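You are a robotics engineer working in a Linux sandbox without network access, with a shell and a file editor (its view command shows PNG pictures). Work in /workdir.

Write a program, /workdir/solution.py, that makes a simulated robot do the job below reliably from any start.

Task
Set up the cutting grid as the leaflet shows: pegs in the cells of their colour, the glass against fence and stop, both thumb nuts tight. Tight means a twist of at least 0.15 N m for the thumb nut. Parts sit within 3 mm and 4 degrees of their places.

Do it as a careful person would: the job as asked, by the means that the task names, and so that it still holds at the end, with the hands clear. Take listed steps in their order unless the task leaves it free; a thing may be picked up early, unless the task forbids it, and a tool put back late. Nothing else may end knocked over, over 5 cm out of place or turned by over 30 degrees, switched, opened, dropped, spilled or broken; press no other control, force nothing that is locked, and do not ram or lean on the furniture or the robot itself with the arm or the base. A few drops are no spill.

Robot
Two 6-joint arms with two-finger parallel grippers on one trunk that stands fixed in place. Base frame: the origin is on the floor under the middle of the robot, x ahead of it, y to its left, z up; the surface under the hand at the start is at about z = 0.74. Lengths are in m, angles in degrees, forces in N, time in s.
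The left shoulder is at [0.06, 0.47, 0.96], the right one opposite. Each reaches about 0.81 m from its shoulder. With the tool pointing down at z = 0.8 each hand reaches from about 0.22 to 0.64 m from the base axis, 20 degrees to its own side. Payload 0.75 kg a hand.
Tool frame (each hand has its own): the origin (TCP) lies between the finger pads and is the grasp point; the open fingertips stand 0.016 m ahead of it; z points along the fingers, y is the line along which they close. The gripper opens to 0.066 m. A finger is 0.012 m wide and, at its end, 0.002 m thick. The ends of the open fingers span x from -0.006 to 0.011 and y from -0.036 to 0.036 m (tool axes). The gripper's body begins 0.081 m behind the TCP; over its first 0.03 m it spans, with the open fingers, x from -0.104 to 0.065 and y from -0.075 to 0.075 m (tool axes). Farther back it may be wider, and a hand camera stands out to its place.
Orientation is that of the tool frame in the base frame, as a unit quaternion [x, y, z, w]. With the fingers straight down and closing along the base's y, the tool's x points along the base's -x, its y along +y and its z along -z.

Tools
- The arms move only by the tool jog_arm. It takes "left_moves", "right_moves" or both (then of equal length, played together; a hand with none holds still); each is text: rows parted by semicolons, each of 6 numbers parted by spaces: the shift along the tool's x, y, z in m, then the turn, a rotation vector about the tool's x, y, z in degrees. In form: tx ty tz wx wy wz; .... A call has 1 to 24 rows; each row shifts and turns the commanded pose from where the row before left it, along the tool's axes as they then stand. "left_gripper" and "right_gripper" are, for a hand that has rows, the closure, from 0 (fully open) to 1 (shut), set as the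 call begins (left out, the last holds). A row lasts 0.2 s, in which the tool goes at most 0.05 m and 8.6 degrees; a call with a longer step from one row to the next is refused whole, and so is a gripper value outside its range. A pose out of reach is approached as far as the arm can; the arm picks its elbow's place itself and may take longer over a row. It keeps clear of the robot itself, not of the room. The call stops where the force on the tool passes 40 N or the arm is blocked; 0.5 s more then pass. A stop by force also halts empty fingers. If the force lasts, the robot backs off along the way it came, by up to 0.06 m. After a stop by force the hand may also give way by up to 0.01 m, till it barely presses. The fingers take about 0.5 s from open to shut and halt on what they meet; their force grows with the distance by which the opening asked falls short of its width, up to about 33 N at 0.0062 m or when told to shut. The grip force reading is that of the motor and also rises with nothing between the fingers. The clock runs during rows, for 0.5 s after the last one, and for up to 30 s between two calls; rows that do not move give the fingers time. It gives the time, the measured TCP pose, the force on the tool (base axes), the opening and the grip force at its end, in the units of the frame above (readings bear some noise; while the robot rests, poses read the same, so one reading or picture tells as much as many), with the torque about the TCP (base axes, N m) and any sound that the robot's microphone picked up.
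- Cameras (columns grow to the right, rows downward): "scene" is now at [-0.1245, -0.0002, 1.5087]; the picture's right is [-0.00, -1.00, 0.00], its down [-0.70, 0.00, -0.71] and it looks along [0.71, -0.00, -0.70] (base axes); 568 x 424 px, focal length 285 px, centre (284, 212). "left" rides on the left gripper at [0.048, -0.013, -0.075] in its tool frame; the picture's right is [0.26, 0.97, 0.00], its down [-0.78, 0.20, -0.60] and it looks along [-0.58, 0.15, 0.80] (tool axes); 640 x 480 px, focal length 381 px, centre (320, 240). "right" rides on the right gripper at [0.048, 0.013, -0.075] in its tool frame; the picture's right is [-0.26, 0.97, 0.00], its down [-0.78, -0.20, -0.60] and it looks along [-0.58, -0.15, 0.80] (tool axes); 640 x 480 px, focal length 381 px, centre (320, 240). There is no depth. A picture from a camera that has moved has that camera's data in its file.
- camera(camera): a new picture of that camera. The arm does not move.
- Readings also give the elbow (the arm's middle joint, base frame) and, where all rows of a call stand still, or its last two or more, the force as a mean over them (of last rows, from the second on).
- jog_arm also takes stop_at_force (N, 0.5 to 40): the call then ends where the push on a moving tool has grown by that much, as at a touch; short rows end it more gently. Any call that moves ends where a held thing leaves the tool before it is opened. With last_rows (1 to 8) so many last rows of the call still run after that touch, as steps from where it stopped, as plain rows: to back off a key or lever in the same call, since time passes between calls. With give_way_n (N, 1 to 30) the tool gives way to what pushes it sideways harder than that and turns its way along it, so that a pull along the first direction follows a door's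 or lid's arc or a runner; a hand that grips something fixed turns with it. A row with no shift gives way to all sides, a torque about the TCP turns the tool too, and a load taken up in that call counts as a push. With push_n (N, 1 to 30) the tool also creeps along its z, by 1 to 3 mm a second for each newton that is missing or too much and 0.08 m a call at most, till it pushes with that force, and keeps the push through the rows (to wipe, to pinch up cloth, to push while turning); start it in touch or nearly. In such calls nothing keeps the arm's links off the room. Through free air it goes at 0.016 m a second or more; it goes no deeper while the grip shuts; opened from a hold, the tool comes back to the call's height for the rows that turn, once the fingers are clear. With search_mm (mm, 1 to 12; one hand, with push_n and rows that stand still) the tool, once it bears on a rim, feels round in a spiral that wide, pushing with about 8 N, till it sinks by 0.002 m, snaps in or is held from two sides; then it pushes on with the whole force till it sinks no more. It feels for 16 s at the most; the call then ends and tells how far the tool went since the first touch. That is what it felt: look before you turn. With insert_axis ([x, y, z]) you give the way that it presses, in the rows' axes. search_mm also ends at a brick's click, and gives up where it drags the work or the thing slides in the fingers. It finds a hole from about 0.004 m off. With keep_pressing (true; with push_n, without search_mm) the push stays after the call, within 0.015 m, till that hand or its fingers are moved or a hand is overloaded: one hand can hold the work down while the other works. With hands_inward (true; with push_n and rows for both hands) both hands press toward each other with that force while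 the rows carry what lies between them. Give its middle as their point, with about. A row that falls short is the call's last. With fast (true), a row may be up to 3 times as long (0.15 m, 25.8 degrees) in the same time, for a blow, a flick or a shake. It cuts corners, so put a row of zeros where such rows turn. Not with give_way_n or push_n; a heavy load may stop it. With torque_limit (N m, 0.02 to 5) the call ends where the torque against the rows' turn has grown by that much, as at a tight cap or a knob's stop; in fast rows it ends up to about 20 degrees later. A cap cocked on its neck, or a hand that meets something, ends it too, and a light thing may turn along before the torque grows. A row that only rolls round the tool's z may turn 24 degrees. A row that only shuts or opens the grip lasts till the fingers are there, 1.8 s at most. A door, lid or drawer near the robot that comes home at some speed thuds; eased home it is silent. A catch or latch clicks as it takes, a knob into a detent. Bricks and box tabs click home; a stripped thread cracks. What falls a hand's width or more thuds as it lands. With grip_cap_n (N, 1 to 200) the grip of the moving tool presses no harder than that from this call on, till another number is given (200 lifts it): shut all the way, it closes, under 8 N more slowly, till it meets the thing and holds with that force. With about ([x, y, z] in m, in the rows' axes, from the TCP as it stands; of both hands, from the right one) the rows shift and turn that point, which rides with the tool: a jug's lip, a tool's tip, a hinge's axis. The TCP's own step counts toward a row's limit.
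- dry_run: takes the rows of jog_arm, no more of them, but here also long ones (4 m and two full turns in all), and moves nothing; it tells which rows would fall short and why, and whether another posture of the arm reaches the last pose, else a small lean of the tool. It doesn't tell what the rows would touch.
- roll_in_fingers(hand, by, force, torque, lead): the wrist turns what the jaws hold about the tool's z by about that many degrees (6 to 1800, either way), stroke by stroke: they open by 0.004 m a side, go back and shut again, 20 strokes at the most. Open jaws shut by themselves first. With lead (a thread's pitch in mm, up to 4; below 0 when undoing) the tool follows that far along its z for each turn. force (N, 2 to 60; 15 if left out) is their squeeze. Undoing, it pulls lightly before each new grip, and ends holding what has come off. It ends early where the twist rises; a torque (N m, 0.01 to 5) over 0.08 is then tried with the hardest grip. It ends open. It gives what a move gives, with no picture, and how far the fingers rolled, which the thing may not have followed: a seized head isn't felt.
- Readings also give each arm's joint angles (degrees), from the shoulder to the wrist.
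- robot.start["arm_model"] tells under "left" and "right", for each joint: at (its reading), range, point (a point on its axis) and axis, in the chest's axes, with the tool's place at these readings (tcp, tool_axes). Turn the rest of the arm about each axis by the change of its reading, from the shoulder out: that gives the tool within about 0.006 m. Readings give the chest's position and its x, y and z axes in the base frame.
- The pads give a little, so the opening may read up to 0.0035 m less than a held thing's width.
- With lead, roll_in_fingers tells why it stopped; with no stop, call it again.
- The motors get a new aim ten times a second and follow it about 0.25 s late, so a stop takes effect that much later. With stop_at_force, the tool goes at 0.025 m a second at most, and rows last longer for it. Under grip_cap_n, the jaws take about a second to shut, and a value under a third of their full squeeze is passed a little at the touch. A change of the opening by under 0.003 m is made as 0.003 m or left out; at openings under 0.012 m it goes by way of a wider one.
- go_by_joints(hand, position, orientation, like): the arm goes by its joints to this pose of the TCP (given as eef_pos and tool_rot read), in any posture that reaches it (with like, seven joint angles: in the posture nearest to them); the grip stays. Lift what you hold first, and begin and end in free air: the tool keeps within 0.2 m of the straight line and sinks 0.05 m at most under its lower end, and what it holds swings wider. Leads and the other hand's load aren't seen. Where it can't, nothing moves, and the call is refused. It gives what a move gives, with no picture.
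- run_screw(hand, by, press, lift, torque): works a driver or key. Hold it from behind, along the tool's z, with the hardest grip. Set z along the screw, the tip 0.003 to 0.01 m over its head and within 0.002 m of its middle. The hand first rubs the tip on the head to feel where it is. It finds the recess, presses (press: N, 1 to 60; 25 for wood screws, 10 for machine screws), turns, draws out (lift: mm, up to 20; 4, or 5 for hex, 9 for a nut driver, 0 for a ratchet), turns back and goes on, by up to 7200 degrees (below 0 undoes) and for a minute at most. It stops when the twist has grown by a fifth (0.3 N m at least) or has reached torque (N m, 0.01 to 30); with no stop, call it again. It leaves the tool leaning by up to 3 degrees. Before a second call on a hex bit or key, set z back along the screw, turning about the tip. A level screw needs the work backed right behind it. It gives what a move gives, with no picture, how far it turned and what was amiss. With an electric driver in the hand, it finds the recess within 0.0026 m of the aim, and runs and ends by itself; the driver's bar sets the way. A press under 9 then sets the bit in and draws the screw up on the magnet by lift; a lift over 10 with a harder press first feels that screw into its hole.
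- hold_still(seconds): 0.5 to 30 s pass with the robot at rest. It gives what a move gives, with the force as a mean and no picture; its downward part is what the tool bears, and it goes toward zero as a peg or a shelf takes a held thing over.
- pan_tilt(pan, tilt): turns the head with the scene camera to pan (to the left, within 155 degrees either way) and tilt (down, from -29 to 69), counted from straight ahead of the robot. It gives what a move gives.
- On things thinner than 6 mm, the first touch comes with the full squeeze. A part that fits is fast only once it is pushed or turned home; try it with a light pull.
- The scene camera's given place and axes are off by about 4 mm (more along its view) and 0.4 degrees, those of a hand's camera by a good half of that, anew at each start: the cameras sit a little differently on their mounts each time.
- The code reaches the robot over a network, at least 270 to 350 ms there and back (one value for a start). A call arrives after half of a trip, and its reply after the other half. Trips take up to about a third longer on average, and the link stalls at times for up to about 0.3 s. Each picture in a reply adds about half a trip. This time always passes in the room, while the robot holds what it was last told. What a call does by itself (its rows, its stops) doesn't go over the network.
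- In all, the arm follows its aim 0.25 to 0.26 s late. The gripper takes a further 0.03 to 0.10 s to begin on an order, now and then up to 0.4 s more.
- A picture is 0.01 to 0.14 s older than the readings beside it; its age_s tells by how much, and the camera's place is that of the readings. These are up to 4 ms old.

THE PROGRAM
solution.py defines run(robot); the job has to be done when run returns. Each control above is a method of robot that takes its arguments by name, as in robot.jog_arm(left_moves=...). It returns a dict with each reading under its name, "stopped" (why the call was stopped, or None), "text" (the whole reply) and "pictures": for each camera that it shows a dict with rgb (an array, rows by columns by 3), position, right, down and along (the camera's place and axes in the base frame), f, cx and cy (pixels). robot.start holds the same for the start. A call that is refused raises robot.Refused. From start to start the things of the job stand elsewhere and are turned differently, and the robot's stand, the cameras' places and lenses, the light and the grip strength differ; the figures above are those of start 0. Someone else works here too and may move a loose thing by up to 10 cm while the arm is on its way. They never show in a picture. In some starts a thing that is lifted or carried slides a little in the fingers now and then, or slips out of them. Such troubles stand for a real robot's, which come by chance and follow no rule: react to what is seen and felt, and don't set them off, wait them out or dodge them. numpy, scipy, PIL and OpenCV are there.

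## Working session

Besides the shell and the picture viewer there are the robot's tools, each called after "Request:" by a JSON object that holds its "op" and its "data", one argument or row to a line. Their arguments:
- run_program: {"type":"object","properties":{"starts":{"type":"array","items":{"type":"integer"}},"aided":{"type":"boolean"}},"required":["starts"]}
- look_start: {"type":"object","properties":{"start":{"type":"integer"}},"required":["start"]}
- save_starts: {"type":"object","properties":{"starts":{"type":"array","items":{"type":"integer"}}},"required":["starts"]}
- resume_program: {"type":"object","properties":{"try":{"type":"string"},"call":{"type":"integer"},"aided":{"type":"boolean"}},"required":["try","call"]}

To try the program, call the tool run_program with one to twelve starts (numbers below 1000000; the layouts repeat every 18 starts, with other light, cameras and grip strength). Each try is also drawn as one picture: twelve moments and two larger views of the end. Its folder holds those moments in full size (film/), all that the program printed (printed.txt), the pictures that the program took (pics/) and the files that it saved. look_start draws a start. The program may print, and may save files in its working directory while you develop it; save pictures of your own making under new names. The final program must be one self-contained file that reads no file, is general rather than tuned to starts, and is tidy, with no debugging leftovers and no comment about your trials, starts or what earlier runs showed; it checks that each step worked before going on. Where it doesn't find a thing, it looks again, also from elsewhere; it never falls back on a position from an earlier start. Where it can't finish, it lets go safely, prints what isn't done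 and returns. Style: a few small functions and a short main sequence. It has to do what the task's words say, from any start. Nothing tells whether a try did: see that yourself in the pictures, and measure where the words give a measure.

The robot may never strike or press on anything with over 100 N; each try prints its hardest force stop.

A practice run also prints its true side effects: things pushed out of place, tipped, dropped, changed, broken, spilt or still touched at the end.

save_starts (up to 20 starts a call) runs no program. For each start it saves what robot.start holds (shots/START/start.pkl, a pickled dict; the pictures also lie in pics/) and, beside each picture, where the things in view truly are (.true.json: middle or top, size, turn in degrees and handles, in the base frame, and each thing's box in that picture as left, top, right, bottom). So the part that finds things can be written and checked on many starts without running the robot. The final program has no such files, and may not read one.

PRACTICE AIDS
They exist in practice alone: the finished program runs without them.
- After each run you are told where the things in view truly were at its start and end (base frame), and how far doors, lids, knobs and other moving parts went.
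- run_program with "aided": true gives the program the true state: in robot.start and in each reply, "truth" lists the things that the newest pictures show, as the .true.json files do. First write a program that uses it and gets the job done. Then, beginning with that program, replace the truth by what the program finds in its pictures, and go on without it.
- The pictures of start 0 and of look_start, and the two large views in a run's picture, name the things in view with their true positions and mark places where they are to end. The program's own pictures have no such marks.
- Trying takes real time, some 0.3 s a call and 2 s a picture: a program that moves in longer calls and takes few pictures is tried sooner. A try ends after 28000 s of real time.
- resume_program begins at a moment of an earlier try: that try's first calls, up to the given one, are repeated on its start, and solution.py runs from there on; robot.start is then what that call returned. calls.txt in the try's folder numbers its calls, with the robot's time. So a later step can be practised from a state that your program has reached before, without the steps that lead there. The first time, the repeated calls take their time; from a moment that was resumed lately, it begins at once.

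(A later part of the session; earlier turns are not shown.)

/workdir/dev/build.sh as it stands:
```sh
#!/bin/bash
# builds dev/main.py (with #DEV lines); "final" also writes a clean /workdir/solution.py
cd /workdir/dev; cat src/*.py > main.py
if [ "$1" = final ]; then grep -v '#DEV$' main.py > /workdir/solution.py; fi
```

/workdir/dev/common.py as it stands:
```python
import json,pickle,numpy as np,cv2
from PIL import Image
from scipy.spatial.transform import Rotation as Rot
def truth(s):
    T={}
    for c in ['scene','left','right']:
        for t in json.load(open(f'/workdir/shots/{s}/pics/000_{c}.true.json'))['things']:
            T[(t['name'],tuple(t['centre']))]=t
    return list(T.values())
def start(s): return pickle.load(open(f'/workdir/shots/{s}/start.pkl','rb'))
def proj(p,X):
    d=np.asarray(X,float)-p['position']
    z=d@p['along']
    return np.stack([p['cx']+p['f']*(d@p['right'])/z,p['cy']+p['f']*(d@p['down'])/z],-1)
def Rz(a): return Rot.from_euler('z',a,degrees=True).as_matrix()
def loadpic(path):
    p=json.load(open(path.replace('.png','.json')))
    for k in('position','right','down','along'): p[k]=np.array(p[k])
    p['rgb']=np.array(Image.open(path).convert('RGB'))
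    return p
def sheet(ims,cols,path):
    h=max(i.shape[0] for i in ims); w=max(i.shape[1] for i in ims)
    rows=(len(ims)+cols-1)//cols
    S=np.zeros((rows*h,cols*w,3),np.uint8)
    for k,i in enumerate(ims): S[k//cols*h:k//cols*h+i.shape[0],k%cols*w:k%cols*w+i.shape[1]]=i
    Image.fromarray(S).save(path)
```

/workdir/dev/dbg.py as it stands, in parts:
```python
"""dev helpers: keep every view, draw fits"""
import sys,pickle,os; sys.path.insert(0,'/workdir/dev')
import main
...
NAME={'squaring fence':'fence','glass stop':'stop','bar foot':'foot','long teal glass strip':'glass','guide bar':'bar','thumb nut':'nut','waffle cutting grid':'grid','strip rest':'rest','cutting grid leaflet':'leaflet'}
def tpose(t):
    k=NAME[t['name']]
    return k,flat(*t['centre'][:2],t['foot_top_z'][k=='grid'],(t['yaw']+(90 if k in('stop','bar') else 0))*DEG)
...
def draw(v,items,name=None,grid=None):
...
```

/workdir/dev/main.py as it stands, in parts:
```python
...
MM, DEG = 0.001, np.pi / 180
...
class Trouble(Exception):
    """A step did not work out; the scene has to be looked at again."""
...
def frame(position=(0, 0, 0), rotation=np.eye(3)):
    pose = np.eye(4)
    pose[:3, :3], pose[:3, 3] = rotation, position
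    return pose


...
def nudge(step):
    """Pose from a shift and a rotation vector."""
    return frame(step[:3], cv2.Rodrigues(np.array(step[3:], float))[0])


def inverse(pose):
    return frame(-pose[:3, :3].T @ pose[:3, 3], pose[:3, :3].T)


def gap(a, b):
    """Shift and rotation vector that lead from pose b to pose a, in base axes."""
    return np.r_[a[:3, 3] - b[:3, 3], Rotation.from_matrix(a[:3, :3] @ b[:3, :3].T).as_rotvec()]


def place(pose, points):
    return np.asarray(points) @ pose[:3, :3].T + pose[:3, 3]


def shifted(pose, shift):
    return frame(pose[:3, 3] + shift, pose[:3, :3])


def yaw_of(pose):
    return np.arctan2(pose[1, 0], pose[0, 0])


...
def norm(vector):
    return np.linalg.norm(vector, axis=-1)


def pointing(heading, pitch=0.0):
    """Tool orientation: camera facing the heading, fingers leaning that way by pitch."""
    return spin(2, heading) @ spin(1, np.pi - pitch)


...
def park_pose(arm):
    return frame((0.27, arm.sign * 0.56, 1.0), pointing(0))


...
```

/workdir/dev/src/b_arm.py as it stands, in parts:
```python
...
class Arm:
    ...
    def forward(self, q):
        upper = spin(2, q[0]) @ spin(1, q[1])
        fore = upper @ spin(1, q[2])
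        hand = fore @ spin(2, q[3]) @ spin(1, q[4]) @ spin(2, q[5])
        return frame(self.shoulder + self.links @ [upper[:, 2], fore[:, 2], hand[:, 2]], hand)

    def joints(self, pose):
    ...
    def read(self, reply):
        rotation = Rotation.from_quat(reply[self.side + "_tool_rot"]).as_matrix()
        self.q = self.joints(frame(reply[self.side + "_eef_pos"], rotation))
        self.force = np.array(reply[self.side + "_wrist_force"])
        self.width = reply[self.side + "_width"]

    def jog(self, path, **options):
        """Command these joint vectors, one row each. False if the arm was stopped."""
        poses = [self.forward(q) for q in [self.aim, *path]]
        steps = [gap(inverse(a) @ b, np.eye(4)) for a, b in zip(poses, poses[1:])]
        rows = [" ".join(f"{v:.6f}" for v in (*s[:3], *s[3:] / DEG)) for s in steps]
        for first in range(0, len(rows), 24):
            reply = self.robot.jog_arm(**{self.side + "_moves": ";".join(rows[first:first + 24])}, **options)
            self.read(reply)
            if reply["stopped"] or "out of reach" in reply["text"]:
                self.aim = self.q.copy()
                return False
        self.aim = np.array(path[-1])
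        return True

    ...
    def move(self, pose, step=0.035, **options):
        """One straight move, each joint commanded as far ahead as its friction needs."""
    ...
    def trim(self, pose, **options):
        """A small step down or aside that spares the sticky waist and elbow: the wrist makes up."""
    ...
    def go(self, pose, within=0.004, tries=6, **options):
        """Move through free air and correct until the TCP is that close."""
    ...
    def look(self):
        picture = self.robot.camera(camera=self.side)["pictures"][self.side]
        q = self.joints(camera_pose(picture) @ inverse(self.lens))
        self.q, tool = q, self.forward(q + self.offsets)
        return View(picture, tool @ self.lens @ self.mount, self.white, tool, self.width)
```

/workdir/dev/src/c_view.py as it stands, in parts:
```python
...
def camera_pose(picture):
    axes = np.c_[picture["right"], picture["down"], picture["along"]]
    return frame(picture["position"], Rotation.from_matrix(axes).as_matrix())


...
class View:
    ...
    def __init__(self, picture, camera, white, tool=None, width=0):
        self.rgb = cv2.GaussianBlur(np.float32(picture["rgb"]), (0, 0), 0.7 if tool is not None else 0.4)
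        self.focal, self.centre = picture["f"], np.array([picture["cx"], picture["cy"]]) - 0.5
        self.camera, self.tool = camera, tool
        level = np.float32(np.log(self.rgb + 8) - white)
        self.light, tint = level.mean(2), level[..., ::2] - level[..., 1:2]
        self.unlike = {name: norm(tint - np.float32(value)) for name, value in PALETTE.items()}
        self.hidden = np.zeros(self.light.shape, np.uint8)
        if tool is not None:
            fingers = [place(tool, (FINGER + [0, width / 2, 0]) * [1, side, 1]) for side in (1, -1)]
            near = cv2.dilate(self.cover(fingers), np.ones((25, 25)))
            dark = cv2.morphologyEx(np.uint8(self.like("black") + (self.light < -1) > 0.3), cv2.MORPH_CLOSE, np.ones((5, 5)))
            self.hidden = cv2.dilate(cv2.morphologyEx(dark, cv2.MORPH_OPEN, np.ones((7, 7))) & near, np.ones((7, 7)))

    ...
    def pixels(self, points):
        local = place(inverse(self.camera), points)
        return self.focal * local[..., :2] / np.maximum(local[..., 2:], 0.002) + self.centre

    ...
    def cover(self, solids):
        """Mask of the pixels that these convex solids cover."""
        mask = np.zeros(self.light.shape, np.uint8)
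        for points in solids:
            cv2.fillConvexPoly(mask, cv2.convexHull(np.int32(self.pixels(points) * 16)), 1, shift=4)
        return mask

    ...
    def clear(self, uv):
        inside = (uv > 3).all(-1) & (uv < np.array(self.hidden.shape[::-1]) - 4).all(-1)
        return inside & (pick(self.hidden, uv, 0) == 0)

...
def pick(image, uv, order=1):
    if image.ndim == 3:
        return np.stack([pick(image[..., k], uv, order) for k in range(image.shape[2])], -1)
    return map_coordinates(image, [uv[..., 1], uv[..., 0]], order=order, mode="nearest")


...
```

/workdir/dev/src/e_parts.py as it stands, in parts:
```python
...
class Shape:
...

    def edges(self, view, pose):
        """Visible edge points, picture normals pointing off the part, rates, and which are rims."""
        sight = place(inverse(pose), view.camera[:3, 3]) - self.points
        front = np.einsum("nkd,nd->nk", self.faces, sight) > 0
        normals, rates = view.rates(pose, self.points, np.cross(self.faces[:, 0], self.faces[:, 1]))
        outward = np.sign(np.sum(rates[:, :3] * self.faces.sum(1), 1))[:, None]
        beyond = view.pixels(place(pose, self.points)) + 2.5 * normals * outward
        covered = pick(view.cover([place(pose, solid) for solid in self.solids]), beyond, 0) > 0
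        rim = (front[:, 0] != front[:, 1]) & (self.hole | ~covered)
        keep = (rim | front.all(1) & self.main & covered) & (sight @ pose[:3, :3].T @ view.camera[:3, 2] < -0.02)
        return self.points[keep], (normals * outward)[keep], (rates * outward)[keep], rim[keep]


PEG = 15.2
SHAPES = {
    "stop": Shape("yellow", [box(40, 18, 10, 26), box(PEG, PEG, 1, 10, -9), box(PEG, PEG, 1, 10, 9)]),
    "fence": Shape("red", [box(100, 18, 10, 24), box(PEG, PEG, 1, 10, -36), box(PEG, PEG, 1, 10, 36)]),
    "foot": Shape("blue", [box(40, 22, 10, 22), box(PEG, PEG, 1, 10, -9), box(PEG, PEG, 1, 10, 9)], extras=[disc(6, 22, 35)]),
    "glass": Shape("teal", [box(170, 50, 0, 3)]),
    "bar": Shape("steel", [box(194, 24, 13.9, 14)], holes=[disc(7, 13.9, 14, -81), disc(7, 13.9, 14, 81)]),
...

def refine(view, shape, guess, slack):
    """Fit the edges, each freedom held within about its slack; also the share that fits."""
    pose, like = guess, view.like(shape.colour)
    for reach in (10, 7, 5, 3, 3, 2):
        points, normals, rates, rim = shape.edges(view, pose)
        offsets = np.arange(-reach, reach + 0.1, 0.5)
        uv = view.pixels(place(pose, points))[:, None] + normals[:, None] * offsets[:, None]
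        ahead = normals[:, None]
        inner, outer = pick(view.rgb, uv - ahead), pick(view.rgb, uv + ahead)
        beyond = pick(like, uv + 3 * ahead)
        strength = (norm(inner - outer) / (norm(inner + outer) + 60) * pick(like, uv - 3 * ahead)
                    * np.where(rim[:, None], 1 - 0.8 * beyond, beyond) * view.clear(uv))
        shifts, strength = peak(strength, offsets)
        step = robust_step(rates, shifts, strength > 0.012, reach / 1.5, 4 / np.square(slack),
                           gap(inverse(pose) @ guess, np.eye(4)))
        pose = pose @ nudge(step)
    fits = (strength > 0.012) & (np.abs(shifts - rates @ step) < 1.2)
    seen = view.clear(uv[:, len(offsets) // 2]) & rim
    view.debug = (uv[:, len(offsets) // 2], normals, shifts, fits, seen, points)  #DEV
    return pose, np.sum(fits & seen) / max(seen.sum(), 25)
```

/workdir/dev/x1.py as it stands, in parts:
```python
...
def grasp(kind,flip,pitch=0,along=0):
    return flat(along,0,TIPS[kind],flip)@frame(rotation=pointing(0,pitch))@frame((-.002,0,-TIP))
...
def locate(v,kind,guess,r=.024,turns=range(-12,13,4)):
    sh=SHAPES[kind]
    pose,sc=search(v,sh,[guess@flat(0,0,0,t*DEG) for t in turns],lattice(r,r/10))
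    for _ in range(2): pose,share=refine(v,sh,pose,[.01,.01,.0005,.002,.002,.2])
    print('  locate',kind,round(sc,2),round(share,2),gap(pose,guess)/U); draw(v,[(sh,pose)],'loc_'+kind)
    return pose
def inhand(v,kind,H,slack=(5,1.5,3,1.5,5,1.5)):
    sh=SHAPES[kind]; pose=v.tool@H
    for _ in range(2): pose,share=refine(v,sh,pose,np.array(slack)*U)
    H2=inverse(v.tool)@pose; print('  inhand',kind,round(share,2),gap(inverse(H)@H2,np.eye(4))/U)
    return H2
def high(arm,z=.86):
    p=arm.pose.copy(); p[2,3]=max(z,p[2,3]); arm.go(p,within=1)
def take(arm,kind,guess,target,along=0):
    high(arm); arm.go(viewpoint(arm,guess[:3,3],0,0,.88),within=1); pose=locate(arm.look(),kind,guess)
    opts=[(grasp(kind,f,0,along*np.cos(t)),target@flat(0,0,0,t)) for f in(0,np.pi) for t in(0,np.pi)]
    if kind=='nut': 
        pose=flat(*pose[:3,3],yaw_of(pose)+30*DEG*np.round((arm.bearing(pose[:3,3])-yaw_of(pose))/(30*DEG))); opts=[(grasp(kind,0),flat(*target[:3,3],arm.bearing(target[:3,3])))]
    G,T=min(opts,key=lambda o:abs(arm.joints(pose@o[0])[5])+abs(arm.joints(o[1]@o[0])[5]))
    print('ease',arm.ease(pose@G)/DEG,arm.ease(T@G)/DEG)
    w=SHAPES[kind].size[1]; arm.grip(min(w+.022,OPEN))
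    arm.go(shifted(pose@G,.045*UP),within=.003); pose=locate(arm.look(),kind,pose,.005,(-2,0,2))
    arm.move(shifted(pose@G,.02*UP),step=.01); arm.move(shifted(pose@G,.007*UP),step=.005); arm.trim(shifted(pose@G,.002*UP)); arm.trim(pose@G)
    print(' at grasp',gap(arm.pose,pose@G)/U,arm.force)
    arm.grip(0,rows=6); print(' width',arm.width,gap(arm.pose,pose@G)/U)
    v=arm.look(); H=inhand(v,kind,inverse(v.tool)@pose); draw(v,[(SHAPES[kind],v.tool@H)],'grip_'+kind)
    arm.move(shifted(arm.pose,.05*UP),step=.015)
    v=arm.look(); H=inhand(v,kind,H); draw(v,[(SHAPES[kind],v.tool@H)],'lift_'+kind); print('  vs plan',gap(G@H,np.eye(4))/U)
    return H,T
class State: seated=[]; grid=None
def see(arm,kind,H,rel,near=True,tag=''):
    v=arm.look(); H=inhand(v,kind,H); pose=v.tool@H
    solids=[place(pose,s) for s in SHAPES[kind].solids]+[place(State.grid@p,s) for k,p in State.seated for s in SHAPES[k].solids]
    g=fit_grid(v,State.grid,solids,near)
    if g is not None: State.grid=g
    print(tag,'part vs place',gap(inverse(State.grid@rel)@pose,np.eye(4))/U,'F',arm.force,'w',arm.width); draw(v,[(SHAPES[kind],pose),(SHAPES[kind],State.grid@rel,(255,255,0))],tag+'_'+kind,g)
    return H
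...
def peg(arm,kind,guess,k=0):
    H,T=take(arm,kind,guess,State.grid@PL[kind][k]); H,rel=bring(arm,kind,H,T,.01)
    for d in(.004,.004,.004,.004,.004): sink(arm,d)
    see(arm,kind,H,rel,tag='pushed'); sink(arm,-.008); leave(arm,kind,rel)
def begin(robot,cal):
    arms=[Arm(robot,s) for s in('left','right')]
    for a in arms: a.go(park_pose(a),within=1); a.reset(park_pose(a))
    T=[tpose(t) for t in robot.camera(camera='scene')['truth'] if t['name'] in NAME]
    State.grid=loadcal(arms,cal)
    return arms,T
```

```bash
cd /workdir; cat > dev/show.py <<'EOF'
import sys,glob; sys.path.insert(0,'/workdir/dev')
from common import *
d=sorted(glob.glob('/workdir/runs/%s_*'%sys.argv[1]))[-1]; sc=float(sys.argv[2]); ims=[]
for a in sys.argv[3:]:
    for f in sorted(glob.glob(d+'/d%03d_*.jpg'%int(a)) if a.isdigit() else glob.glob(d+'/'+a)):
        im=cv2.resize(np.array(Image.open(f).convert('RGB')),None,fx=sc,fy=sc,interpolation=cv2.INTER_AREA); cv2.putText(im,f.split('/')[-1][:-4],(4,im.shape[0]-6),0,.5,(255,255,0)); ims.append(im)
sheet(ims,min(len(ims),max(1,int(1950/ims[0].shape[1]))),'/workdir/dev/v.png')
EOF
python dev/show.py 015 1 11 12 13 16 17 18
```

```text
(no output)
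```

View /workdir/dev/v.png

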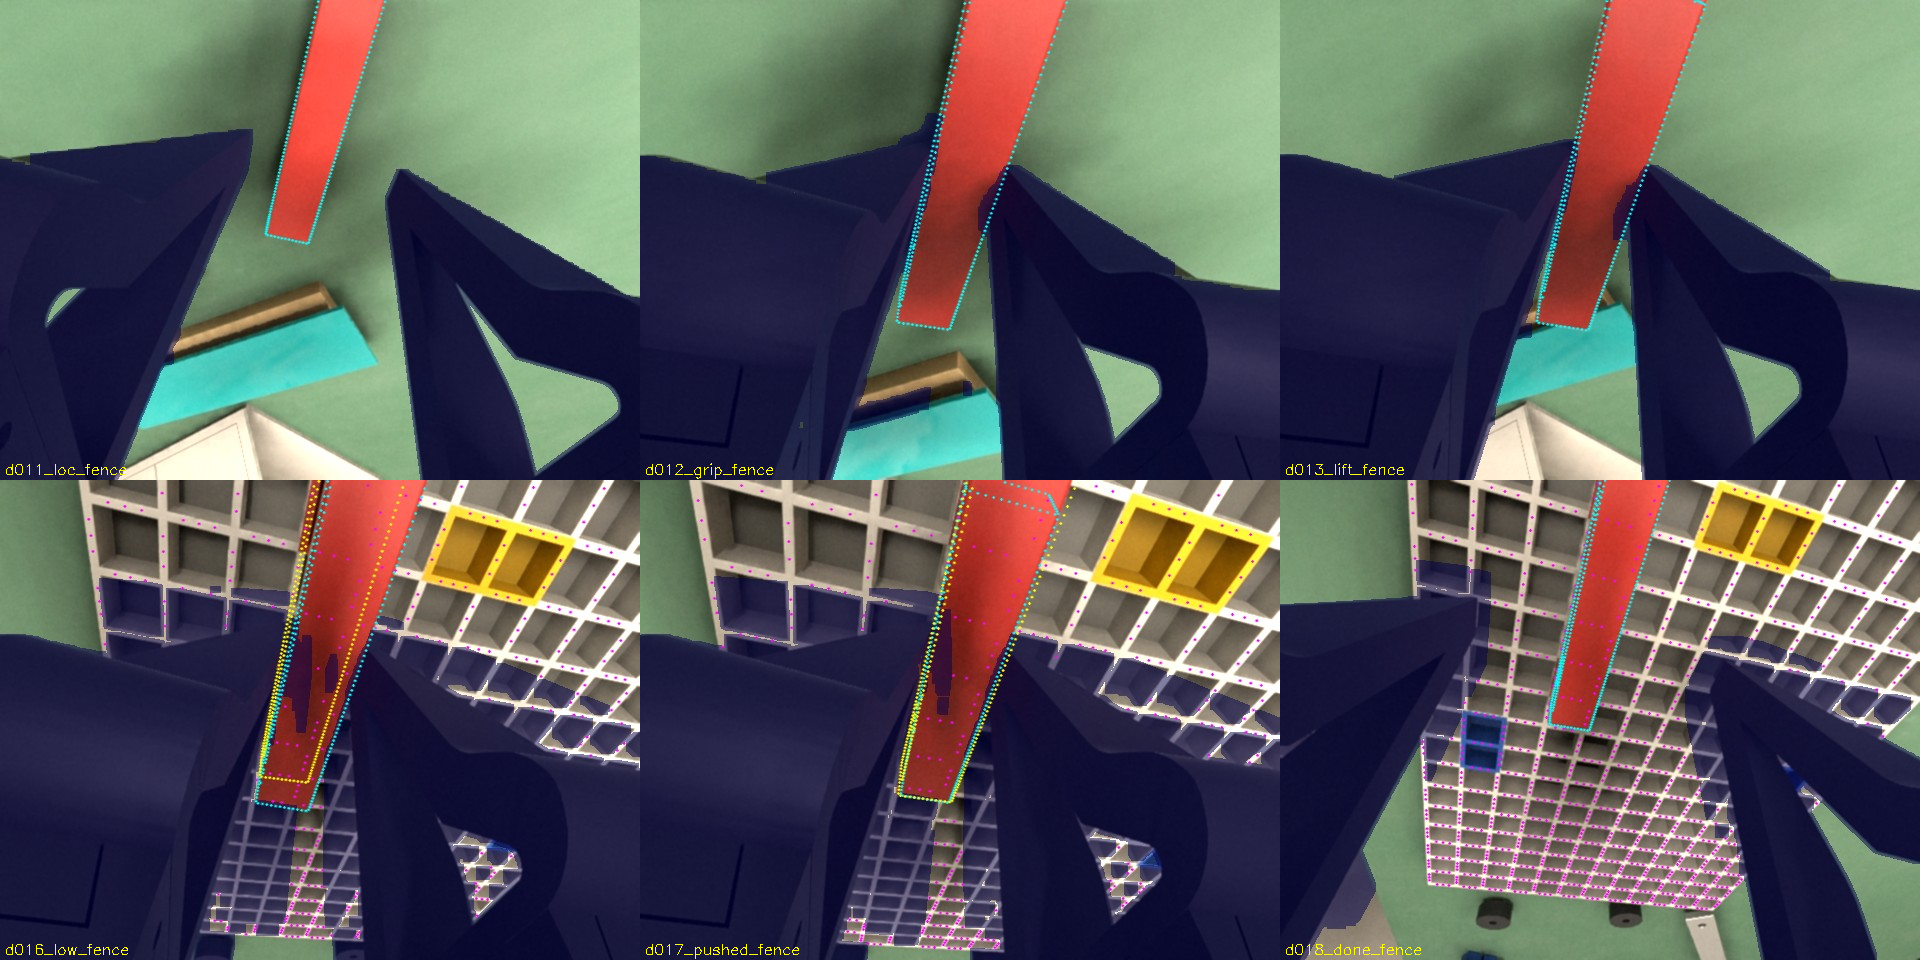

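```bash
cd /workdir; sed -n '70,84p' runs/015_start4/calls.txt | cut -c1-420
```

```text
70 156.4 s jog_arm
71 158.3 s jog_arm
72 160.1 s jog_arm
73 162.0 s jog_arm
74 163.8 s jog_arm
75 165.6 s jog_arm
76 165.9 s camera
77 168.6 s jog_arm
78 170.7 s jog_arm
79 172.9 s jog_arm
80 174.8 s jog_arm
81 175.2 s camera
82 177.2 s jog_arm
83 182.0 s jog_arm
84 182.3 s camera
```

```bash
cd /workdir/dev; python - <<'EOF'
s=open('src/e_parts.py').read()
a=s.index('    def edges'); b=s.index('PEG = ')
s=s[:a]+'''    def edges(self, view, pose):
        """Edge points in sight, picture normals pointing off the part, rates, and which are rims."""
        sight = place(inverse(pose), view.camera[:3, 3]) - self.points
        facing = np.einsum("nkd,nd->nk", self.faces, sight) / norm(sight)[:, None]
        shown = (facing > GRAZING).sum(1)
        normals, rates = view.rates(pose, self.points, np.cross(self.faces[:, 0], self.faces[:, 1]))
        other = self.faces[np.arange(len(facing)), facing.argmin(1)]
        inward = np.cross(other, np.cross(other, self.faces.sum(1)))
        best = self.faces[np.arange(len(facing)), facing.argmax(1)]
        outward = np.sign(np.sum(rates[:, :3] * other, 1))[:, None]
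        beyond = view.pixels(place(pose, self.points)) + 2.5 * normals * outward
        covered = pick(view.cover([place(pose, solid) for solid in self.solids]), beyond, 0) > 0
        rim = (shown == 1) & (self.hole | ~covered)
        keep = (rim | self.main & (shown > 0) & (facing.min(1) > 0)) & (sight @ pose[:3, :3].T @ view.camera[:3, 2] < -0.02)
        return self.points[keep], (normals * outward)[keep], (rates * outward)[keep], rim[keep]


GRAZING = 0.2                                            # faces seen flatter than this mirror the room
'''+s[b:]
s=s.replace('''        inward = np.cross(other, np.cross(other, self.faces.sum(1)))
        best = self.faces[np.arange(len(facing)), facing.argmax(1)]
''','')
s=s.replace('''        beyond = pick(like, uv + 3 * ahead)
        strength = (norm(inner - outer) / (norm(inner + outer) + 60) * pick(like, uv - 3 * ahead)
                    * np.where(rim[:, None], 1 - 0.8 * beyond, beyond) * view.clear(uv))
''','''        strength = (norm(inner - outer) / (norm(inner + outer) + 60) * pick(like, uv - 3 * ahead)
                    * (1 - 0.8 * rim[:, None] * pick(like, uv + 3 * ahead)) * view.clear(uv))
''')
s=s.replace('''def refine(view, shape, guess, slack):
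    """Fit the edges, each freedom held within about its slack; also the share that fits."""
    pose, like = guess, view.like(shape.colour)
    for reach in (10, 7, 5, 3, 3, 2):''','''def refine(view, shape, guess, slack, pose=None):
    """Fit the edges, each freedom held within about its slack; also the share that fits."""
    pose, like = guess if pose is None else pose, view.like(shape.colour)
    for reach in (10, 10, 7, 5, 3, 3, 2, 2):''')
s=s.replace("& rim\n    view.debug","\n    view.debug")
open('src/e_parts.py','w').write(s)
s=open('src/c_view.py').read()
a=s.index('            dark = '); b=s.index('            self.hidden = cv2.dilate')
s=s[:a]+'''            dull = self.like("grey") + self.like("table") + self.like("wood") > 0.5
            dark = cv2.morphologyEx(np.uint8(dull & (self.light < -0.4)), cv2.MORPH_CLOSE, np.ones((3, 3)))
'''+s[b:]
open('src/c_view.py','w').write(s)
s=open('src/b_arm.py').read()
s=s.replace('''            self.read(reply)
            if reply["stopped"]''','''            self.read(reply)
            print(self.side, len(rows), 'aim', (np.array(path[-1]) / DEG).round(2), 'lag', ((path[-1] - self.q) / DEG).round(2), (self.pose[:3, 3] / MM).round(1), self.force, self.width, options, reply['stopped'], reply['text'][reply['text'].index('head pan'):].split('\\n')[1:], file=open('jog.txt', 'a'))  #DEV
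            if reply["stopped"]''')
open('src/b_arm.py','w').write(s)
s=open('x1.py').read()
s=s.replace('''    for _ in range(2): pose,share=refine(v,sh,pose,[.01,.01,.0005,.002,.002,.2])''','''    pose,share=refine(v,sh,pose,[.01,.01,.0003,.002,.002,.2])
    if share<.4: raise Trouble('gone')''')
a=s.index('def inhand'); b=s.index('def high')
s=s[:a]+'''def inhand(v,kind,H,slack=(3,1.5,.4,.3,.4,1)):
    sh=SHAPES[kind]
    pose,share=refine(v,sh,v.tool@H,np.array(slack)*U); H2=inverse(v.tool)@pose
    p3,s3=refine(v,sh,v.tool@H,np.array((5,2,5,1,5,1))*U)
    print('  inhand',kind,round(share,2),gap(inverse(H)@H2,np.eye(4))/U,'loose',round(s3,2),gap(inverse(v.tool@H)@p3,np.eye(4))/U)
    return H2
'''+s[b:]
s=s.replace("H=inhand(v,kind,H); pose=v.tool@H","H=inhand(v,kind,State.H); pose=v.tool@H").replace("H=inhand(v,kind,H); draw(v,[(SHAPES[kind],v.tool@H)],'lift_'+kind)","H=State.H=inhand(v,kind,H); draw(v,[(SHAPES[kind],v.tool@H)],'lift_'+kind)")
s=s.replace("grasp(kind,f,0,along*np.cos(t))","grasp(kind,f,0,along*np.cos(t) if kind!='fence' else -.014*np.cos(f))")
s+='''
def getter(robot,arms):
    def get(kind,side=0):
        for a in arms:
            if norm(gap(a.pose,park_pose(a))[:3])>.03: high(a); a.go(park_pose(a),within=1)
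        T=[tpose(t) for t in robot.camera(camera='scene')['truth'] if t['name'] in NAME]
        return max([p for k,p in T if k==kind and (kind=='glass' or p[2,3]<.742)],key=lambda p:p[1,3]*side)
    return get
def retry(f):
    for i in range(3):
        try: return f()
        except Trouble as e: print('TROUBLE',e)
'''
open('x1.py','w').write(s)
EOF
./build.sh; cd ..; cat > solution.py <<'EOF'
import sys; sys.path.insert(0,'/workdir/dev')
from x1 import *
def run(robot):
    arms,T=begin(robot,'/workdir/dev/cal4.pkl'); L,R=arms; get=getter(robot,arms)
    retry(lambda:peg(L,'stop',get('stop')))
    retry(lambda:peg(L,'fence',get('fence')))
    retry(lambda:peg(R,'foot',get('foot',-1),0))
EOF
```

```text
(no output)
```

Request:
{"op": "run_program", "data": {
  "starts": [4],
  "aided": true
}}

```text
start 4: the program ran to its end; ended at 215 s after 123 calls; force stops 0; side effects: none; picture: runs/016_start4/film.png
truly, at the start (base frame, m): waffle cutting grid middle [0.402, -0.096, 0.748], turned -94.0 degrees; squaring fence middle [0.443, 0.325, 0.752], turned 139.0 degrees; glass stop middle [0.46, 0.143, 0.753], turned -167.0 degrees; bar foot middle [0.37, 0.182, 0.757], turned -91.0 degrees; bar foot middle [0.31, -0.416, 0.757], turned -27.0 degrees; long teal glass strip middle [0.556, 0.21, 0.759], turned -90.0 degrees; guide bar middle [0.54, -0.361, 0.747], turned 28.0 degrees; thumb nut middle [0.433, -0.283, 0.748], turned -176.0 degrees; thumb nut middle [0.326, -0.297, 0.748], turned 140.0 degrees; strip rest middle [0.556, 0.21, 0.749], turned -90.0 degrees
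truly, at the end (base frame, m): waffle cutting grid middle [0.403, -0.097, 0.748], turned -94.0 degrees; squaring fence middle [0.368, -0.018, 0.768], turned 86.0 degrees; glass stop middle [0.413, 0.02, 0.759], turned -94.0 degrees; bar foot middle [0.37, 0.182, 0.757], turned -91.0 degrees; bar foot middle [0.484, -0.103, 0.763], turned 86.0 degrees; long teal glass strip middle [0.556, 0.21, 0.759], turned -90.0 degrees; guide bar middle [0.54, -0.361, 0.747], turned 28.0 degrees; thumb nut middle [0.433, -0.283, 0.748], turned -176.0 degrees; thumb nut middle [0.326, -0.297, 0.748], turned 140.0 degrees; cutting grid leaflet middle [0.757, 0.005, 0.873], turned -75.0 degrees; strip rest middle [0.556, 0.21, 0.749], turned -90.0 degrees
 w 0.0171
  sink -0.008 True [ 0.32 -0.68  0.3   0.16  0.01 -0.01] [-3.8  6.1  8.7]
   grid fit 842 858 misfit 0.0 [-0.1  0.3 -0.   0.   0.   0. ]
RESULT fence 0.18 [-2.49  0.64  0.33 -0.34 -1.36  0.53]
  locate foot 0.97 0.9 [-10.78  -2.34  -0.02  -0.     0.    -1.03]
ease 2.6942096300852096 25.390965321653848
  locate foot 1.0 0.95 [ 0.84 -1.07 -0.    0.    0.   -0.42]
 at grasp [-0.44 -0.24 -0.28 -0.1  -0.13 -0.1 ] [ 2.7 -0.1  4.9]
 width 0.0212 [-0.94 -0.28 -0.55 -0.06 -0.02 -0.1 ]
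  inhand foot 0.71 [-0.16 -0.42 -0.03  0.01 -0.03  0.3 ] loose 0.74 [ 0.86 -1.39 -1.59  0.13 -1.29  0.29]
  inhand foot 0.65 [ 0.   -0.48 -0.1   0.01  0.05 -0.05] loose 0.83 [ 0.88 -0.64 -1.28 -0.05 -1.1   0.1 ]
  vs plan [ 0.61 -1.06  0.51  0.18  0.07  0.33]
  inhand foot 0.58 [-0.16 -0.01 -0.08  0.01 -0.    0.33] loose 0.77 [ 1.5  -0.2  -1.69  0.06 -2.57  0.23]
   grid fit 133 133 misfit 0.0 [-0.   0.3  0.9 -0.1  0.   0. ]
wide part vs place [-3.87 -1.02 43.58 -0.01  0.22  0.18] F [-1.6 -2.7 -6.5] w 0.0209
  inhand foot 0.74 [ 0.26  0.   -0.05  0.01  0.    0.36] loose 0.92 [ 0.9  -0.06 -0.64  0.04 -1.96  0.35]
   grid fit 116 119 misfit 0.0 [ 0.1 -0.  -0.6  0.  -0.  -0. ]
hover part vs place [-0.72 -0.18 19.63  0.04 -0.08  0.01] F [2.5 2.9 2.8] w 0.0209
  trim [-0.27  0.89 -1.11 -0.13  0.18 -0.04]
  trim [ 0.04  1.08  0.37 -0.05  0.1  -0.04]
  trim [-0.2  -0.91 -1.85 -0.52  0.29  0.02]
  inhand foot 0.54 [ 0.4  -0.37 -0.06  0.01  0.   -0.38] loose 0.79 [ 1.12 -0.47 -0.87 -0.02 -2.32 -0.09]
   grid fit 117 118 misfit 0.0 [-0.2  0.2  0.3  0.  -0.  -0. ]
low part vs place [-3.11 -0.17  9.76  0.23  0.52 -0.65] F [-2.1 -2.   2. ] w 0.0209
  trim [ 0.43  1.2  -2.25  0.05  0.17 -0.21]
  sink 0.004 True [ 0.42  0.4  -0.54  0.24 -0.1   0.08] [-2.7 -1.3  3.9]
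  sink 0.004 True [ 0.32  0.29 -0.53  0.07 -0.09 -0.09] [-5.3 -3.6  7.6]
  sink 0.004 True [-0.66 -0.08 -7.26  0.01  0.16  0.07] [0.6 1.5 3.8]
  sink 0.004 True [ 0.32  0.38 -1.13  0.07 -0.09 -0.09] [-1.1 -0.9  7.9]
  sink 0.004 True [ 0.41  0.29 -0.23  0.07 -0.09 -0.  ] [-6.2 -4.6 12.6]
  inhand foot 0.53 [ 0.44 -0.02 -0.03 -0.    0.01  0.15] loose 0.51 [ 1.2  -0.33 -2.37  0.06 -1.22 -0.35]
   grid fit 105 105 misfit 0.0 [ 0.5  0.1 -0.4 -0.   0.  -0. ]
pushed part vs place [ 0.74 -0.31 -0.76  0.01 -0.55  0.26] F [-6.2 -4.6 12.6] w 0.0209
  sink -0.008 True [ 0.06  2.22  0.44 -0.01 -0.02  0.03] [-1.5 -1.7  6. ]
   grid fit 294 294 misfit 0.0 [-0.2 -0.2  0.4  0.  -0.1 -0. ]
RESULT foot 0.63 [ 0.14 -0.49 -0.7  -0.78  1.23  0.01]
```

```bash
cd /workdir; d=$(ls -d runs/*/ | tail -1); echo $d; grep -v 'grid fit' $d/printed.txt | cut -c1-150 | head -52
```

```text
runs/016_start4/
  locate stop 0.98 0.89 [-2.45 -4.76 -0.01  0.   -0.   -0.53]
ease 37.725765938016515 16.07716736321519
  locate stop 1.0 1.0 [ 0.65 -0.02 -0.    0.    0.   -0.54]
 at grasp [ 0.04 -0.12 -0.65 -0.12 -0.   -0.07] [-0.5  1.   4.7]
 width 0.0171 [-0.26 -0.02 -1.05 -0.03 -0.07 -0.07]
  inhand stop 0.77 [ 0.34  0.02 -0.03  0.   -0.03 -0.18] loose 0.72 [ 0.58  1.14 -4.8  -0.29  3.7   0.12]
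  inhand stop 0.68 [ 0.09  0.03 -0.04  0.01  0.01 -0.19] loose 0.89 [-0.37  0.21 -0.97 -0.02  2.52  0.08]
  vs plan [ 0.57  0.15  1.1  -0.02  0.15 -0.33]
  inhand stop 0.55 [-0.28  0.07 -0.03 -0.01 -0.03  0.56] loose 0.84 [ 1.    0.75 -2.27 -0.05 -1.1   0.56]
wide part vs place [ 0.52  1.28 43.91  0.16  0.02  0.37] F [-12.1  15.6   1. ] w 0.0171
  inhand stop 0.59 [-0.27 -0.2  -0.02 -0.01 -0.02 -0.08] loose 0.81 [ 0.91  0.63 -2.12 -0.16 -1.02  0.59]
hover part vs place [ 0.11 -0.41 17.42 -0.08 -0.21 -1.01] F [ 2.3 -4.1  3.7] w 0.0171
  trim [-0.44  0.75 -0.62  0.09  0.05 -0.38]
  trim [ 0.36  0.03  0.89 -0.14 -0.06 -0.27]
  trim [-0.04  0.74 -1.52  0.2   0.06  0.65]
  inhand stop 0.51 [-0.31 -0.15 -0.04 -0.01 -0.01  0.04] loose 0.51 [-1.75  1.07 -5.25 -0.21  5.36  0.01]
low part vs place [-0.23  0.89 10.34  0.22  0.07  0.84] F [-10.2  13.6   2.7] w 0.0171
  trim [ 0.25  0.39 -0.8   0.09  0.07  0.09]
  sink 0.004 True [ 0.29 -0.8  -0.89 -0.23 -0.11 -0.  ] [-3.9  2.6  5.9]
  sink 0.004 True [-0.   -0.3  -0.2  -0.11 -0.    0.  ] [-6.7  7.9  9.7]
  sink 0.004 True [ 0.19 -0.61 -0.5  -0.   -0.11 -0.  ] [-8.5  9.3 12.2]
  sink 0.004 True [-0.02 -0.5  -8.39  0.    0.   -0.12] [-6.3  7.5  8.1]
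  sink 0.004 True [ 0.3  -0.4   0.   -0.11 -0.    0.  ] [-6.8  8.1 10.8]
  inhand stop 0.47 [-0.31  1.08 -0.08 -0.02  0.06 -0.05] loose 0.62 [ 2.35  1.09 -2.66 -0.21 -3.2   0.02]
pushed part vs place [ 0.13  0.15 -0.13 -0.37 -0.17  0.07] F [-6.8  8.1 10.8] w 0.0171
  sink -0.008 True [-0.15 -0.23  0.52  0.02  0.03 -0.05] [-3.   1.7  4.2]
RESULT stop 0.67 [-1.57  0.23  2.1   1.65  2.57  0.87]
  locate fence 0.51 0.63 [-0.3  -4.15 -0.02  0.    0.   -1.51]
ease 19.90601044696777 21.85549253472376
  locate fence 1.0 0.9 [-0.06  0.38  0.01  0.    0.    0.2 ]
 at grasp [-1.08  0.92 -0.89  0.28  0.8   0.09] [-1.4  0.   4.2]
 width 0.0171 [-1.09  0.42 -1.08  0.14  0.73  0.09]
  inhand fence 0.91 [-1.07  0.13  0.04 -0.01 -0.05 -0.15] loose 0.72 [-1.5  -0.94 -4.33  0.17 -0.36 -0.1 ]
  inhand fence 0.78 [ 0.12 -0.1  -0.27  0.01 -0.25  0.3 ] loose 0.96 [-0.48 -0.4  -1.51  0.16  0.47  0.19]
  vs plan [-2.96 -0.5   1.03 -0.36  0.32 -0.04]
  inhand fence 0.81 [ 0.47 -0.1   0.02  0.01  0.1   0.06] loose 0.93 [-0.29 -0.24 -1.06  0.04  1.3  -0.28]
wide part vs place [ 2.81  0.11 44.04  0.06  0.09  0.33] F [-9.9 17.2 -0.2] w 0.0171
  inhand fence 0.73 [ 0.54 -0.17  0.03 -0.   -0.02  0.31] loose 0.83 [-0.17 -0.52 -1.78  0.06  0.9  -0.06]
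hover part vs place [-2.88 -1.45 21.25 -0.57  0.58  0.14] F [-2.5  3.5  1.3] w 0.0171
  trim [-0.57  1.19 -3.02  0.86  0.01 -0.19]
  trim [-0.38  0.39 -1.31  0.7   0.01 -0.19]
  trim [-0.38  0.29 -0.41  0.54  0.01 -0.02]
  inhand fence 0.82 [ 0.54 -0.17 -0.02  0.   -0.02  0.32] loose 0.85 [ 0.72 -0.21 -0.22 -0.   -0.4   0.39]
low part vs place [ 0.92  0.77 11.44  0.04 -0.49 -0.09] F [-3.4  4.9  1.7] w 0.0171
  trim [ 0.81 -1.43  0.53  0.16 -0.4   0.32]
  sink 0.004 True [ 0.59 -0.61 -0.59 -0.24 -0.08 -0.  ] [-1.   1.6  2. ]
  sink 0.004 True [ 0.18 -1.01 -0.39 -0.16 -0.16 -0.  ] [-0.6 -0.3  7. ]
  sink 0.004 True [ 0.2  -0.4  -0.09 -0.16  0.    0.  ] [-4.3  5.8 11.6]
  sink 0.004 True [ 1.07 -1.52  0.02 -0.33 -0.32 -0.  ] [ 0.   0.3 14.1]
  sink 0.004 True [ 0.59 -0.7  -0.08 -0.4  -0.08 -0.  ] [-3.2  4.5 15.2]
  inhand fence 0.72 [ 1.87 -0.17  0.01  0.    0.01 -0.06] loose 0.79 [ 1.9  -0.63 -1.78  0.09 -0.41  0.09]
pushed part vs place [-4.11 -4.05 10.42 -1.23  1.15 -0.05] F [-3.2  4.5 15.2] w 0.0171
```

```bash
cd /workdir; tail -24 runs/016_start4/jog.txt | head -17 | cut -c1-200; cat > solution.py <<'EOF'
import sys; sys.path.insert(0,'/workdir/dev')
from x1 import *
def run(robot):
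    arms,T=begin(robot,'/workdir/dev/cal4.pkl'); L,R=arms
    p=frame([.484,-.103,.86],pointing(1.5,0)); R.go(shifted(p,.03*UP),within=1); R.move(p)
    def watch(tag,t):
        out=[(gap(R.pose,t)[:3]/MM).round(1)]
        for i in range(3): R.look(); out.append((gap(R.pose,t)[:3]/MM).round(1))
        print(tag,*out,((R.aim-R.q)/DEG).round(2))
    watch('move',p)
    for i in range(1,7):
        t=shifted(p,-.002*i*UP); R.trim(t); watch('trim',t)
    for i in range(7,13):
        t=shifted(p,-.002*i*UP); a=R.joints(shifted(R.forward(R.aim),-.002*UP)); R.jog([a]*3); watch('plain',t)
    for j in(3,4,4,4,3,3):
        a=R.aim.copy(); a[j]+=.15*DEG; q=R.q; R.jog([a]*3); R.look(); print(j,((R.q-q)/DEG).round(2))
EOF
```

```text
right 3 aim [ 13.13  23.58 132.27  -1.83  20.37  42.11] lag [ 0.02 -0.01  0.16  0.43 -0.11 -0.62] [ 301.4 -420.6  768.2] [ 2.7 -0.1  4.9] 0.0441 {} None []
right 6 aim [ 13.13  23.58 132.27  -1.83  20.37  42.11] lag [ 0.06 -0.05  0.13  0.27 -0.13 -0.44] [ 300.9 -420.6  767.9] [-1.   0.4  5.1] 0.0212 {'right_gripper': 1.0} None []
right 6 aim [ 13.13  11.64 130.13  -1.71  32.85  42.11] lag [-0.19 -1.62 -0.8   0.46  0.53 -0.55] [ 299.8 -420.   815.8] [-1.7 -1.7 -9.1] 0.0212 {} None []
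right 22 aim [ 42.61  60.8   46.36  -1.71  68.31 -41.12] lag [ 0.2  -0.55 -0.72  0.16  0.04 -0.17] [ 476.2 -108.3  814.6] [-15.  -13.7   0.5] 0.0209 {} None []
right 3 aim [ 42.69  59.58  46.21  -2.14  68.31 -41.12] lag [ 0.25 -1.83 -0.59 -0.15 -0.06  0.01] [ 477.  -107.8  815.4] [-5.1 -5.  -1.5] 0.0209 {} None []
right 3 aim [ 42.75  59.16  46.84  -2.14  68.1  -40.85] lag [ 0.19 -2.21  0.02 -0.01 -0.18  0.1 ] [ 476.8 -107.1  815.6] [10.8 10.4 -0.5] 0.0209 {} None []
right 3 aim [ 42.4   58.78  46.94  -2.14  68.1  -40.85] lag [-0.11 -2.66  0.32 -0.03 -0.54  0.25] [ 476.8 -107.6  816. ] [-1.7 -1.  -3.9] 0.0209 {} None []
right 3 aim [ 42.4   58.33  47.25  -2.14  67.65 -40.85] lag [-0.01 -2.99  0.21 -0.01 -0.35  0.08] [ 477.8 -108.2  815.1] [12.4 11.5 -3.5] 0.0209 {} None []
right 3 aim [ 42.58  58.    46.33  -2.14  68.28 -40.85] lag [ 0.11 -3.19 -0.31  0.23 -0.24 -0.04] [ 478.2 -108.   818.3] [-1.6 -2.7 -6.5] 0.0209 {} None []
right 6 aim [ 42.87  61.71  46.24  -1.98  66.54 -40.43] lag [ 0.23 -0.66 -0.24  0.07 -0.29  0.1 ] [ 479.3 -103.5  807.8] [-8.  -7.   2.9] 0.0209 {} None []
right 6 aim [ 42.46  62.75  47.56  -1.98  65.1  -40.43] lag [-0.12 -0.61  0.31  0.08 -0.43  0.03] [ 478.  -105.4  794.4] [2.5 2.9 2.8] 0.0209 {} None []
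right 4 aim [ 42.46  63.23  47.56  -1.78  64.58 -40.48] lag [-0.12 -0.69  0.13  0.29 -0.45 -0.03] [ 477.4 -106.   788.1] [-1.2 -1.7  3.4] 0.0209 {} None []
right 3 aim [ 42.46  63.32  47.56  -2.04  64.62 -40.42] lag [-0.11 -0.63  0.1   0.03 -0.23  0.02] [ 477.7 -105.8  787.6] [2.6 3.5 2.6] 0.0209 {} None []
right 3 aim [ 42.46  63.46  47.56  -2.29  64.72 -40.38] lag [-0.05 -0.82  0.08  0.03 -0.24  0.1 ] [ 477.5 -107.8  784.4] [-2.1 -2.   2. ] 0.0209 {} None []
right 3 aim [ 42.46  63.46  47.56  -1.62  64.16 -41.26] lag [-0.08 -0.87 -0.04  0.31 -0.16 -0.19] [ 477.6 -105.7  783.3] [-0.5 -0.1  1.9] 0.0209 {} None []
right 4 aim [ 42.46  63.83  47.65  -1.63  63.7  -41.25] lag [-0.05 -0.5  -0.07  0.18 -0.27 -0.  ] [ 478.  -105.3  782.8] [-2.7 -1.3  3.9] 0.0209 {} None []
right 5 aim [ 42.46  64.2   47.72  -1.63  63.25 -41.23] lag [-0.05 -0.18  0.01  0.18 -0.55 -0.08] [ 478.3 -105.   782.2] [-5.3 -3.6  7.6] 0.0209 {} None []
```

Request:
{"op": "run_program", "data": {
  "starts": [4],
  "aided": true
}}

```text
start 4: the program ran to its end; ended at 73 s after 71 calls; force stops 0; side effects: none; picture: runs/017_start4/film.png
truly, at the start (base frame, m): waffle cutting grid middle [0.402, -0.096, 0.748], turned -94.0 degrees; squaring fence middle [0.443, 0.325, 0.752], turned 139.0 degrees; glass stop middle [0.46, 0.143, 0.753], turned -167.0 degrees; bar foot middle [0.37, 0.182, 0.757], turned -91.0 degrees; bar foot middle [0.31, -0.416, 0.757], turned -27.0 degrees; long teal glass strip middle [0.556, 0.21, 0.759], turned -90.0 degrees; guide bar middle [0.54, -0.361, 0.747], turned 28.0 degrees; thumb nut middle [0.433, -0.283, 0.748], turned -176.0 degrees; thumb nut middle [0.326, -0.297, 0.748], turned 140.0 degrees; strip rest middle [0.556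, 0.21, 0.749], turned -90.0 degrees
truly, at the end (base frame, m): waffle cutting grid middle [0.402, -0.096, 0.748], turned -94.0 degrees; squaring fence middle [0.443, 0.325, 0.752], turned 139.0 degrees; glass stop middle [0.46, 0.143, 0.753], turned -167.0 degrees; bar foot middle [0.37, 0.182, 0.757], turned -91.0 degrees; bar foot middle [0.31, -0.416, 0.757], turned -27.0 degrees; long teal glass strip middle [0.556, 0.21, 0.759], turned -90.0 degrees; guide bar middle [0.54, -0.361, 0.747], turned 28.0 degrees; thumb nut middle [0.433, -0.283, 0.748], turned -176.0 degrees; thumb nut middle [0.326, -0.297, 0.748], turned 140.0 degrees; cutting grid leaflet middle [0.757, 0.005, 0.873], turned -75.0 degrees; strip rest middle [0.556, 0.21, 0.749], turned -90.0 degrees
move [1.2 0.4 2. ] [ 1.1 -1.7  1.7] [ 1.1 -1.7  1.6] [ 1.  -1.7  1.3] [ 0.38  0.04 -1.26  0.14  0.43  0.1 ]
trim [-1.4  2.1 -2.8] [-1.5 -0.1 -2.8] [-1.5 -0.1 -2.8] [-1.5  0.  -2.8] [ 0.33 -0.22 -1.32 -0.02  0.3   0.12]
trim [-0.3  1.7 -0.6] [-0.3 -0.5 -0.9] [-0.3 -0.4 -1. ] [-0.3 -0.3 -1. ] [ 0.25 -0.28 -1.23  0.19  0.11  0.03]
trim [0.2 2.2 1. ] [0.1 0.1 0.7] [0.1 0.1 0.7] [0.2 0.2 0.6] [ 0.25 -0.26 -1.15  0.18  0.09  0.06]
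trim [1.4 3.4 1.9] [1.1 1.1 1.6] [1.  1.  1.4] [0.9 0.9 1.2] [ 0.25  0.02 -1.46  0.16  0.7   0.07]
trim [-0.6  3.  -0.4] [-0.7  0.8 -0.6] [-0.7  0.9 -0.6] [-0.6  0.9 -0.6] [ 0.25 -0.09 -1.4  -0.17  0.71  0.1 ]
trim [0.8 1.6 0.6] [ 0.5 -0.6  0.2] [ 0.5 -0.6  0.2] [ 0.5 -0.6  0.1] [ 0.23 -0.1  -1.34  0.11  0.65  0.04]
plain [0.6 1.6 0.9] [ 0.4 -0.5  0.7] [ 0.4 -0.5  0.6] [ 0.3 -0.5  0.5] [ 0.21 -0.09 -1.3   0.09  0.56  0.03]
plain [0.1 1.5 1.3] [ 0.2 -0.9  1.3] [ 0.2 -0.9  1.2] [ 0.2 -0.9  1.1] [ 0.24 -0.11 -1.13  0.11  0.28  0.07]
plain [0.2 1.4 1.5] [ 0.  -0.8  1.2] [ 0.1 -0.7  1.2] [ 0.1 -0.7  1.1] [ 0.22 -0.27 -0.85  0.08  0.01  0.05]
plain [0.9 2.3 2.7] [ 0.6 -0.1  2.2] [ 0.4 -0.1  2. ] [ 0.4 -0.2  1.8] [ 0.2  -0.17 -0.89  0.09  0.18  0.06]
plain [0.7 2.2 2.5] [0.6 0.  2.5] [0.5 0.  2.2] [0.5 0.  2.1] [ 0.19 -0.15 -0.86  0.08  0.2   0.06]
plain [0.7 2.2 3.5] [0.4 0.1 3.2] [0.3 0.  2.9] [ 0.3 -0.1  2.7] [ 0.18 -0.06 -0.92  0.09  0.16  0.08]
3 [-0.01  0.12 -0.07 -0.    0.02 -0.02]
4 [ 0.01  0.04  0.15  0.02 -0.09  0.01]
4 [ 0.01  0.02  0.07  0.01 -0.01 -0.  ]
4 [-0.01  0.06  0.6  -0.02 -0.14  0.01]
3 [ 0.02 -0.05  0.07  0.35  0.24 -0.01]
3 [-0.01  0.05 -0.15  0.01  0.05 -0.  ]
```

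```bash
cd /workdir/dev; python - <<'EOF'
from dbg import *
L=pickle.load(open('/workdir/runs/005_start0/log.pkl','rb'))
for side in('left','right'):
  rows=[]
  for e in L:
    if e[0]=='pic' and e[1]==side:
        _,c,name,p,r,T=e
        tool=frame(r[c+'_eef_pos'],Rotation.from_quat(r[c+'_tool_rot']).as_matrix()); cam=camera_pose(p); l=inverse(tool)@cam
        rows.append((tool,cam))
        if len(rows)%3==0: print(c,round(yaw_of(tool)/DEG),l[:3,3]/MM,Rotation.from_matrix(l[:3,:3]).as_rotvec()/DEG)
  l0=inverse(rows[0][0])@rows[0][1]
  for mode in('tool','world'):
    def f(x):
        out=[]
        for t,c in rows:
            m=t@l0@nudge(x[:6])
            if mode=='world': m=frame(m[:3,3]+x[6:9],nudge(np.r_[0,0,0,x[9:12]])[:3,:3]@m[:3,:3])
            out.append(gap(m,c)/U*[1,1,1,5,5,5])
        return np.r_[np.ravel(out),x[6:]*1e-3]
    r=least_squares(f,np.zeros(12)); print(mode,np.sqrt(np.mean(r.fun**2)),r.x[6:]/U,(l0@nudge(r.x[:6]))[:3,3]/MM)
EOF
```

```text
left -169 [ 48.36 -12.29 -74.87] [-31.19 -24.26  73.02]
left 135 [ 47.67 -13.33 -74.72] [-31.23 -23.78  71.85]
left 84 [ 47.65 -13.25 -74.1 ] [-31.28 -23.86  72.32]
left -164 [ 48.63 -12.92 -74.53] [-31.16 -23.98  72.6 ]
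left 153 [ 48.24 -13.12 -74.45] [-31.26 -24.04  72.49]
tool 0.627568810008277 [0. 0. 0. 0. 0. 0.] [ 47.99 -13.01 -74.65]
world 0.5864965587825325 [-0.56 -0.38  0.47  0.07  0.02 -0.22] [ 48.07 -12.59 -74.15]
right -99 [ 47.89  13.74 -72.28] [-25.79 -33.65 101.02]
right 166 [ 49.3   13.7  -74.05] [-25.72 -33.42 100.66]
right 140 [ 49.69  12.93 -74.07] [-25.85 -33.18 100.89]
right -85 [ 47.26  13.13 -72.94] [-25.72 -33.48 100.75]
right -90 [ 46.9   13.67 -73.21] [-25.65 -33.56 100.7 ]
tool 0.6808797104685934 [0. 0. 0. 0. 0. 0.] [ 48.43  13.6  -73.48]
world 0.494019145679688 [-0.81  1.26 -2.52  0.12  0.04 -6.88] [ 47.25  12.64 -75.72]
```

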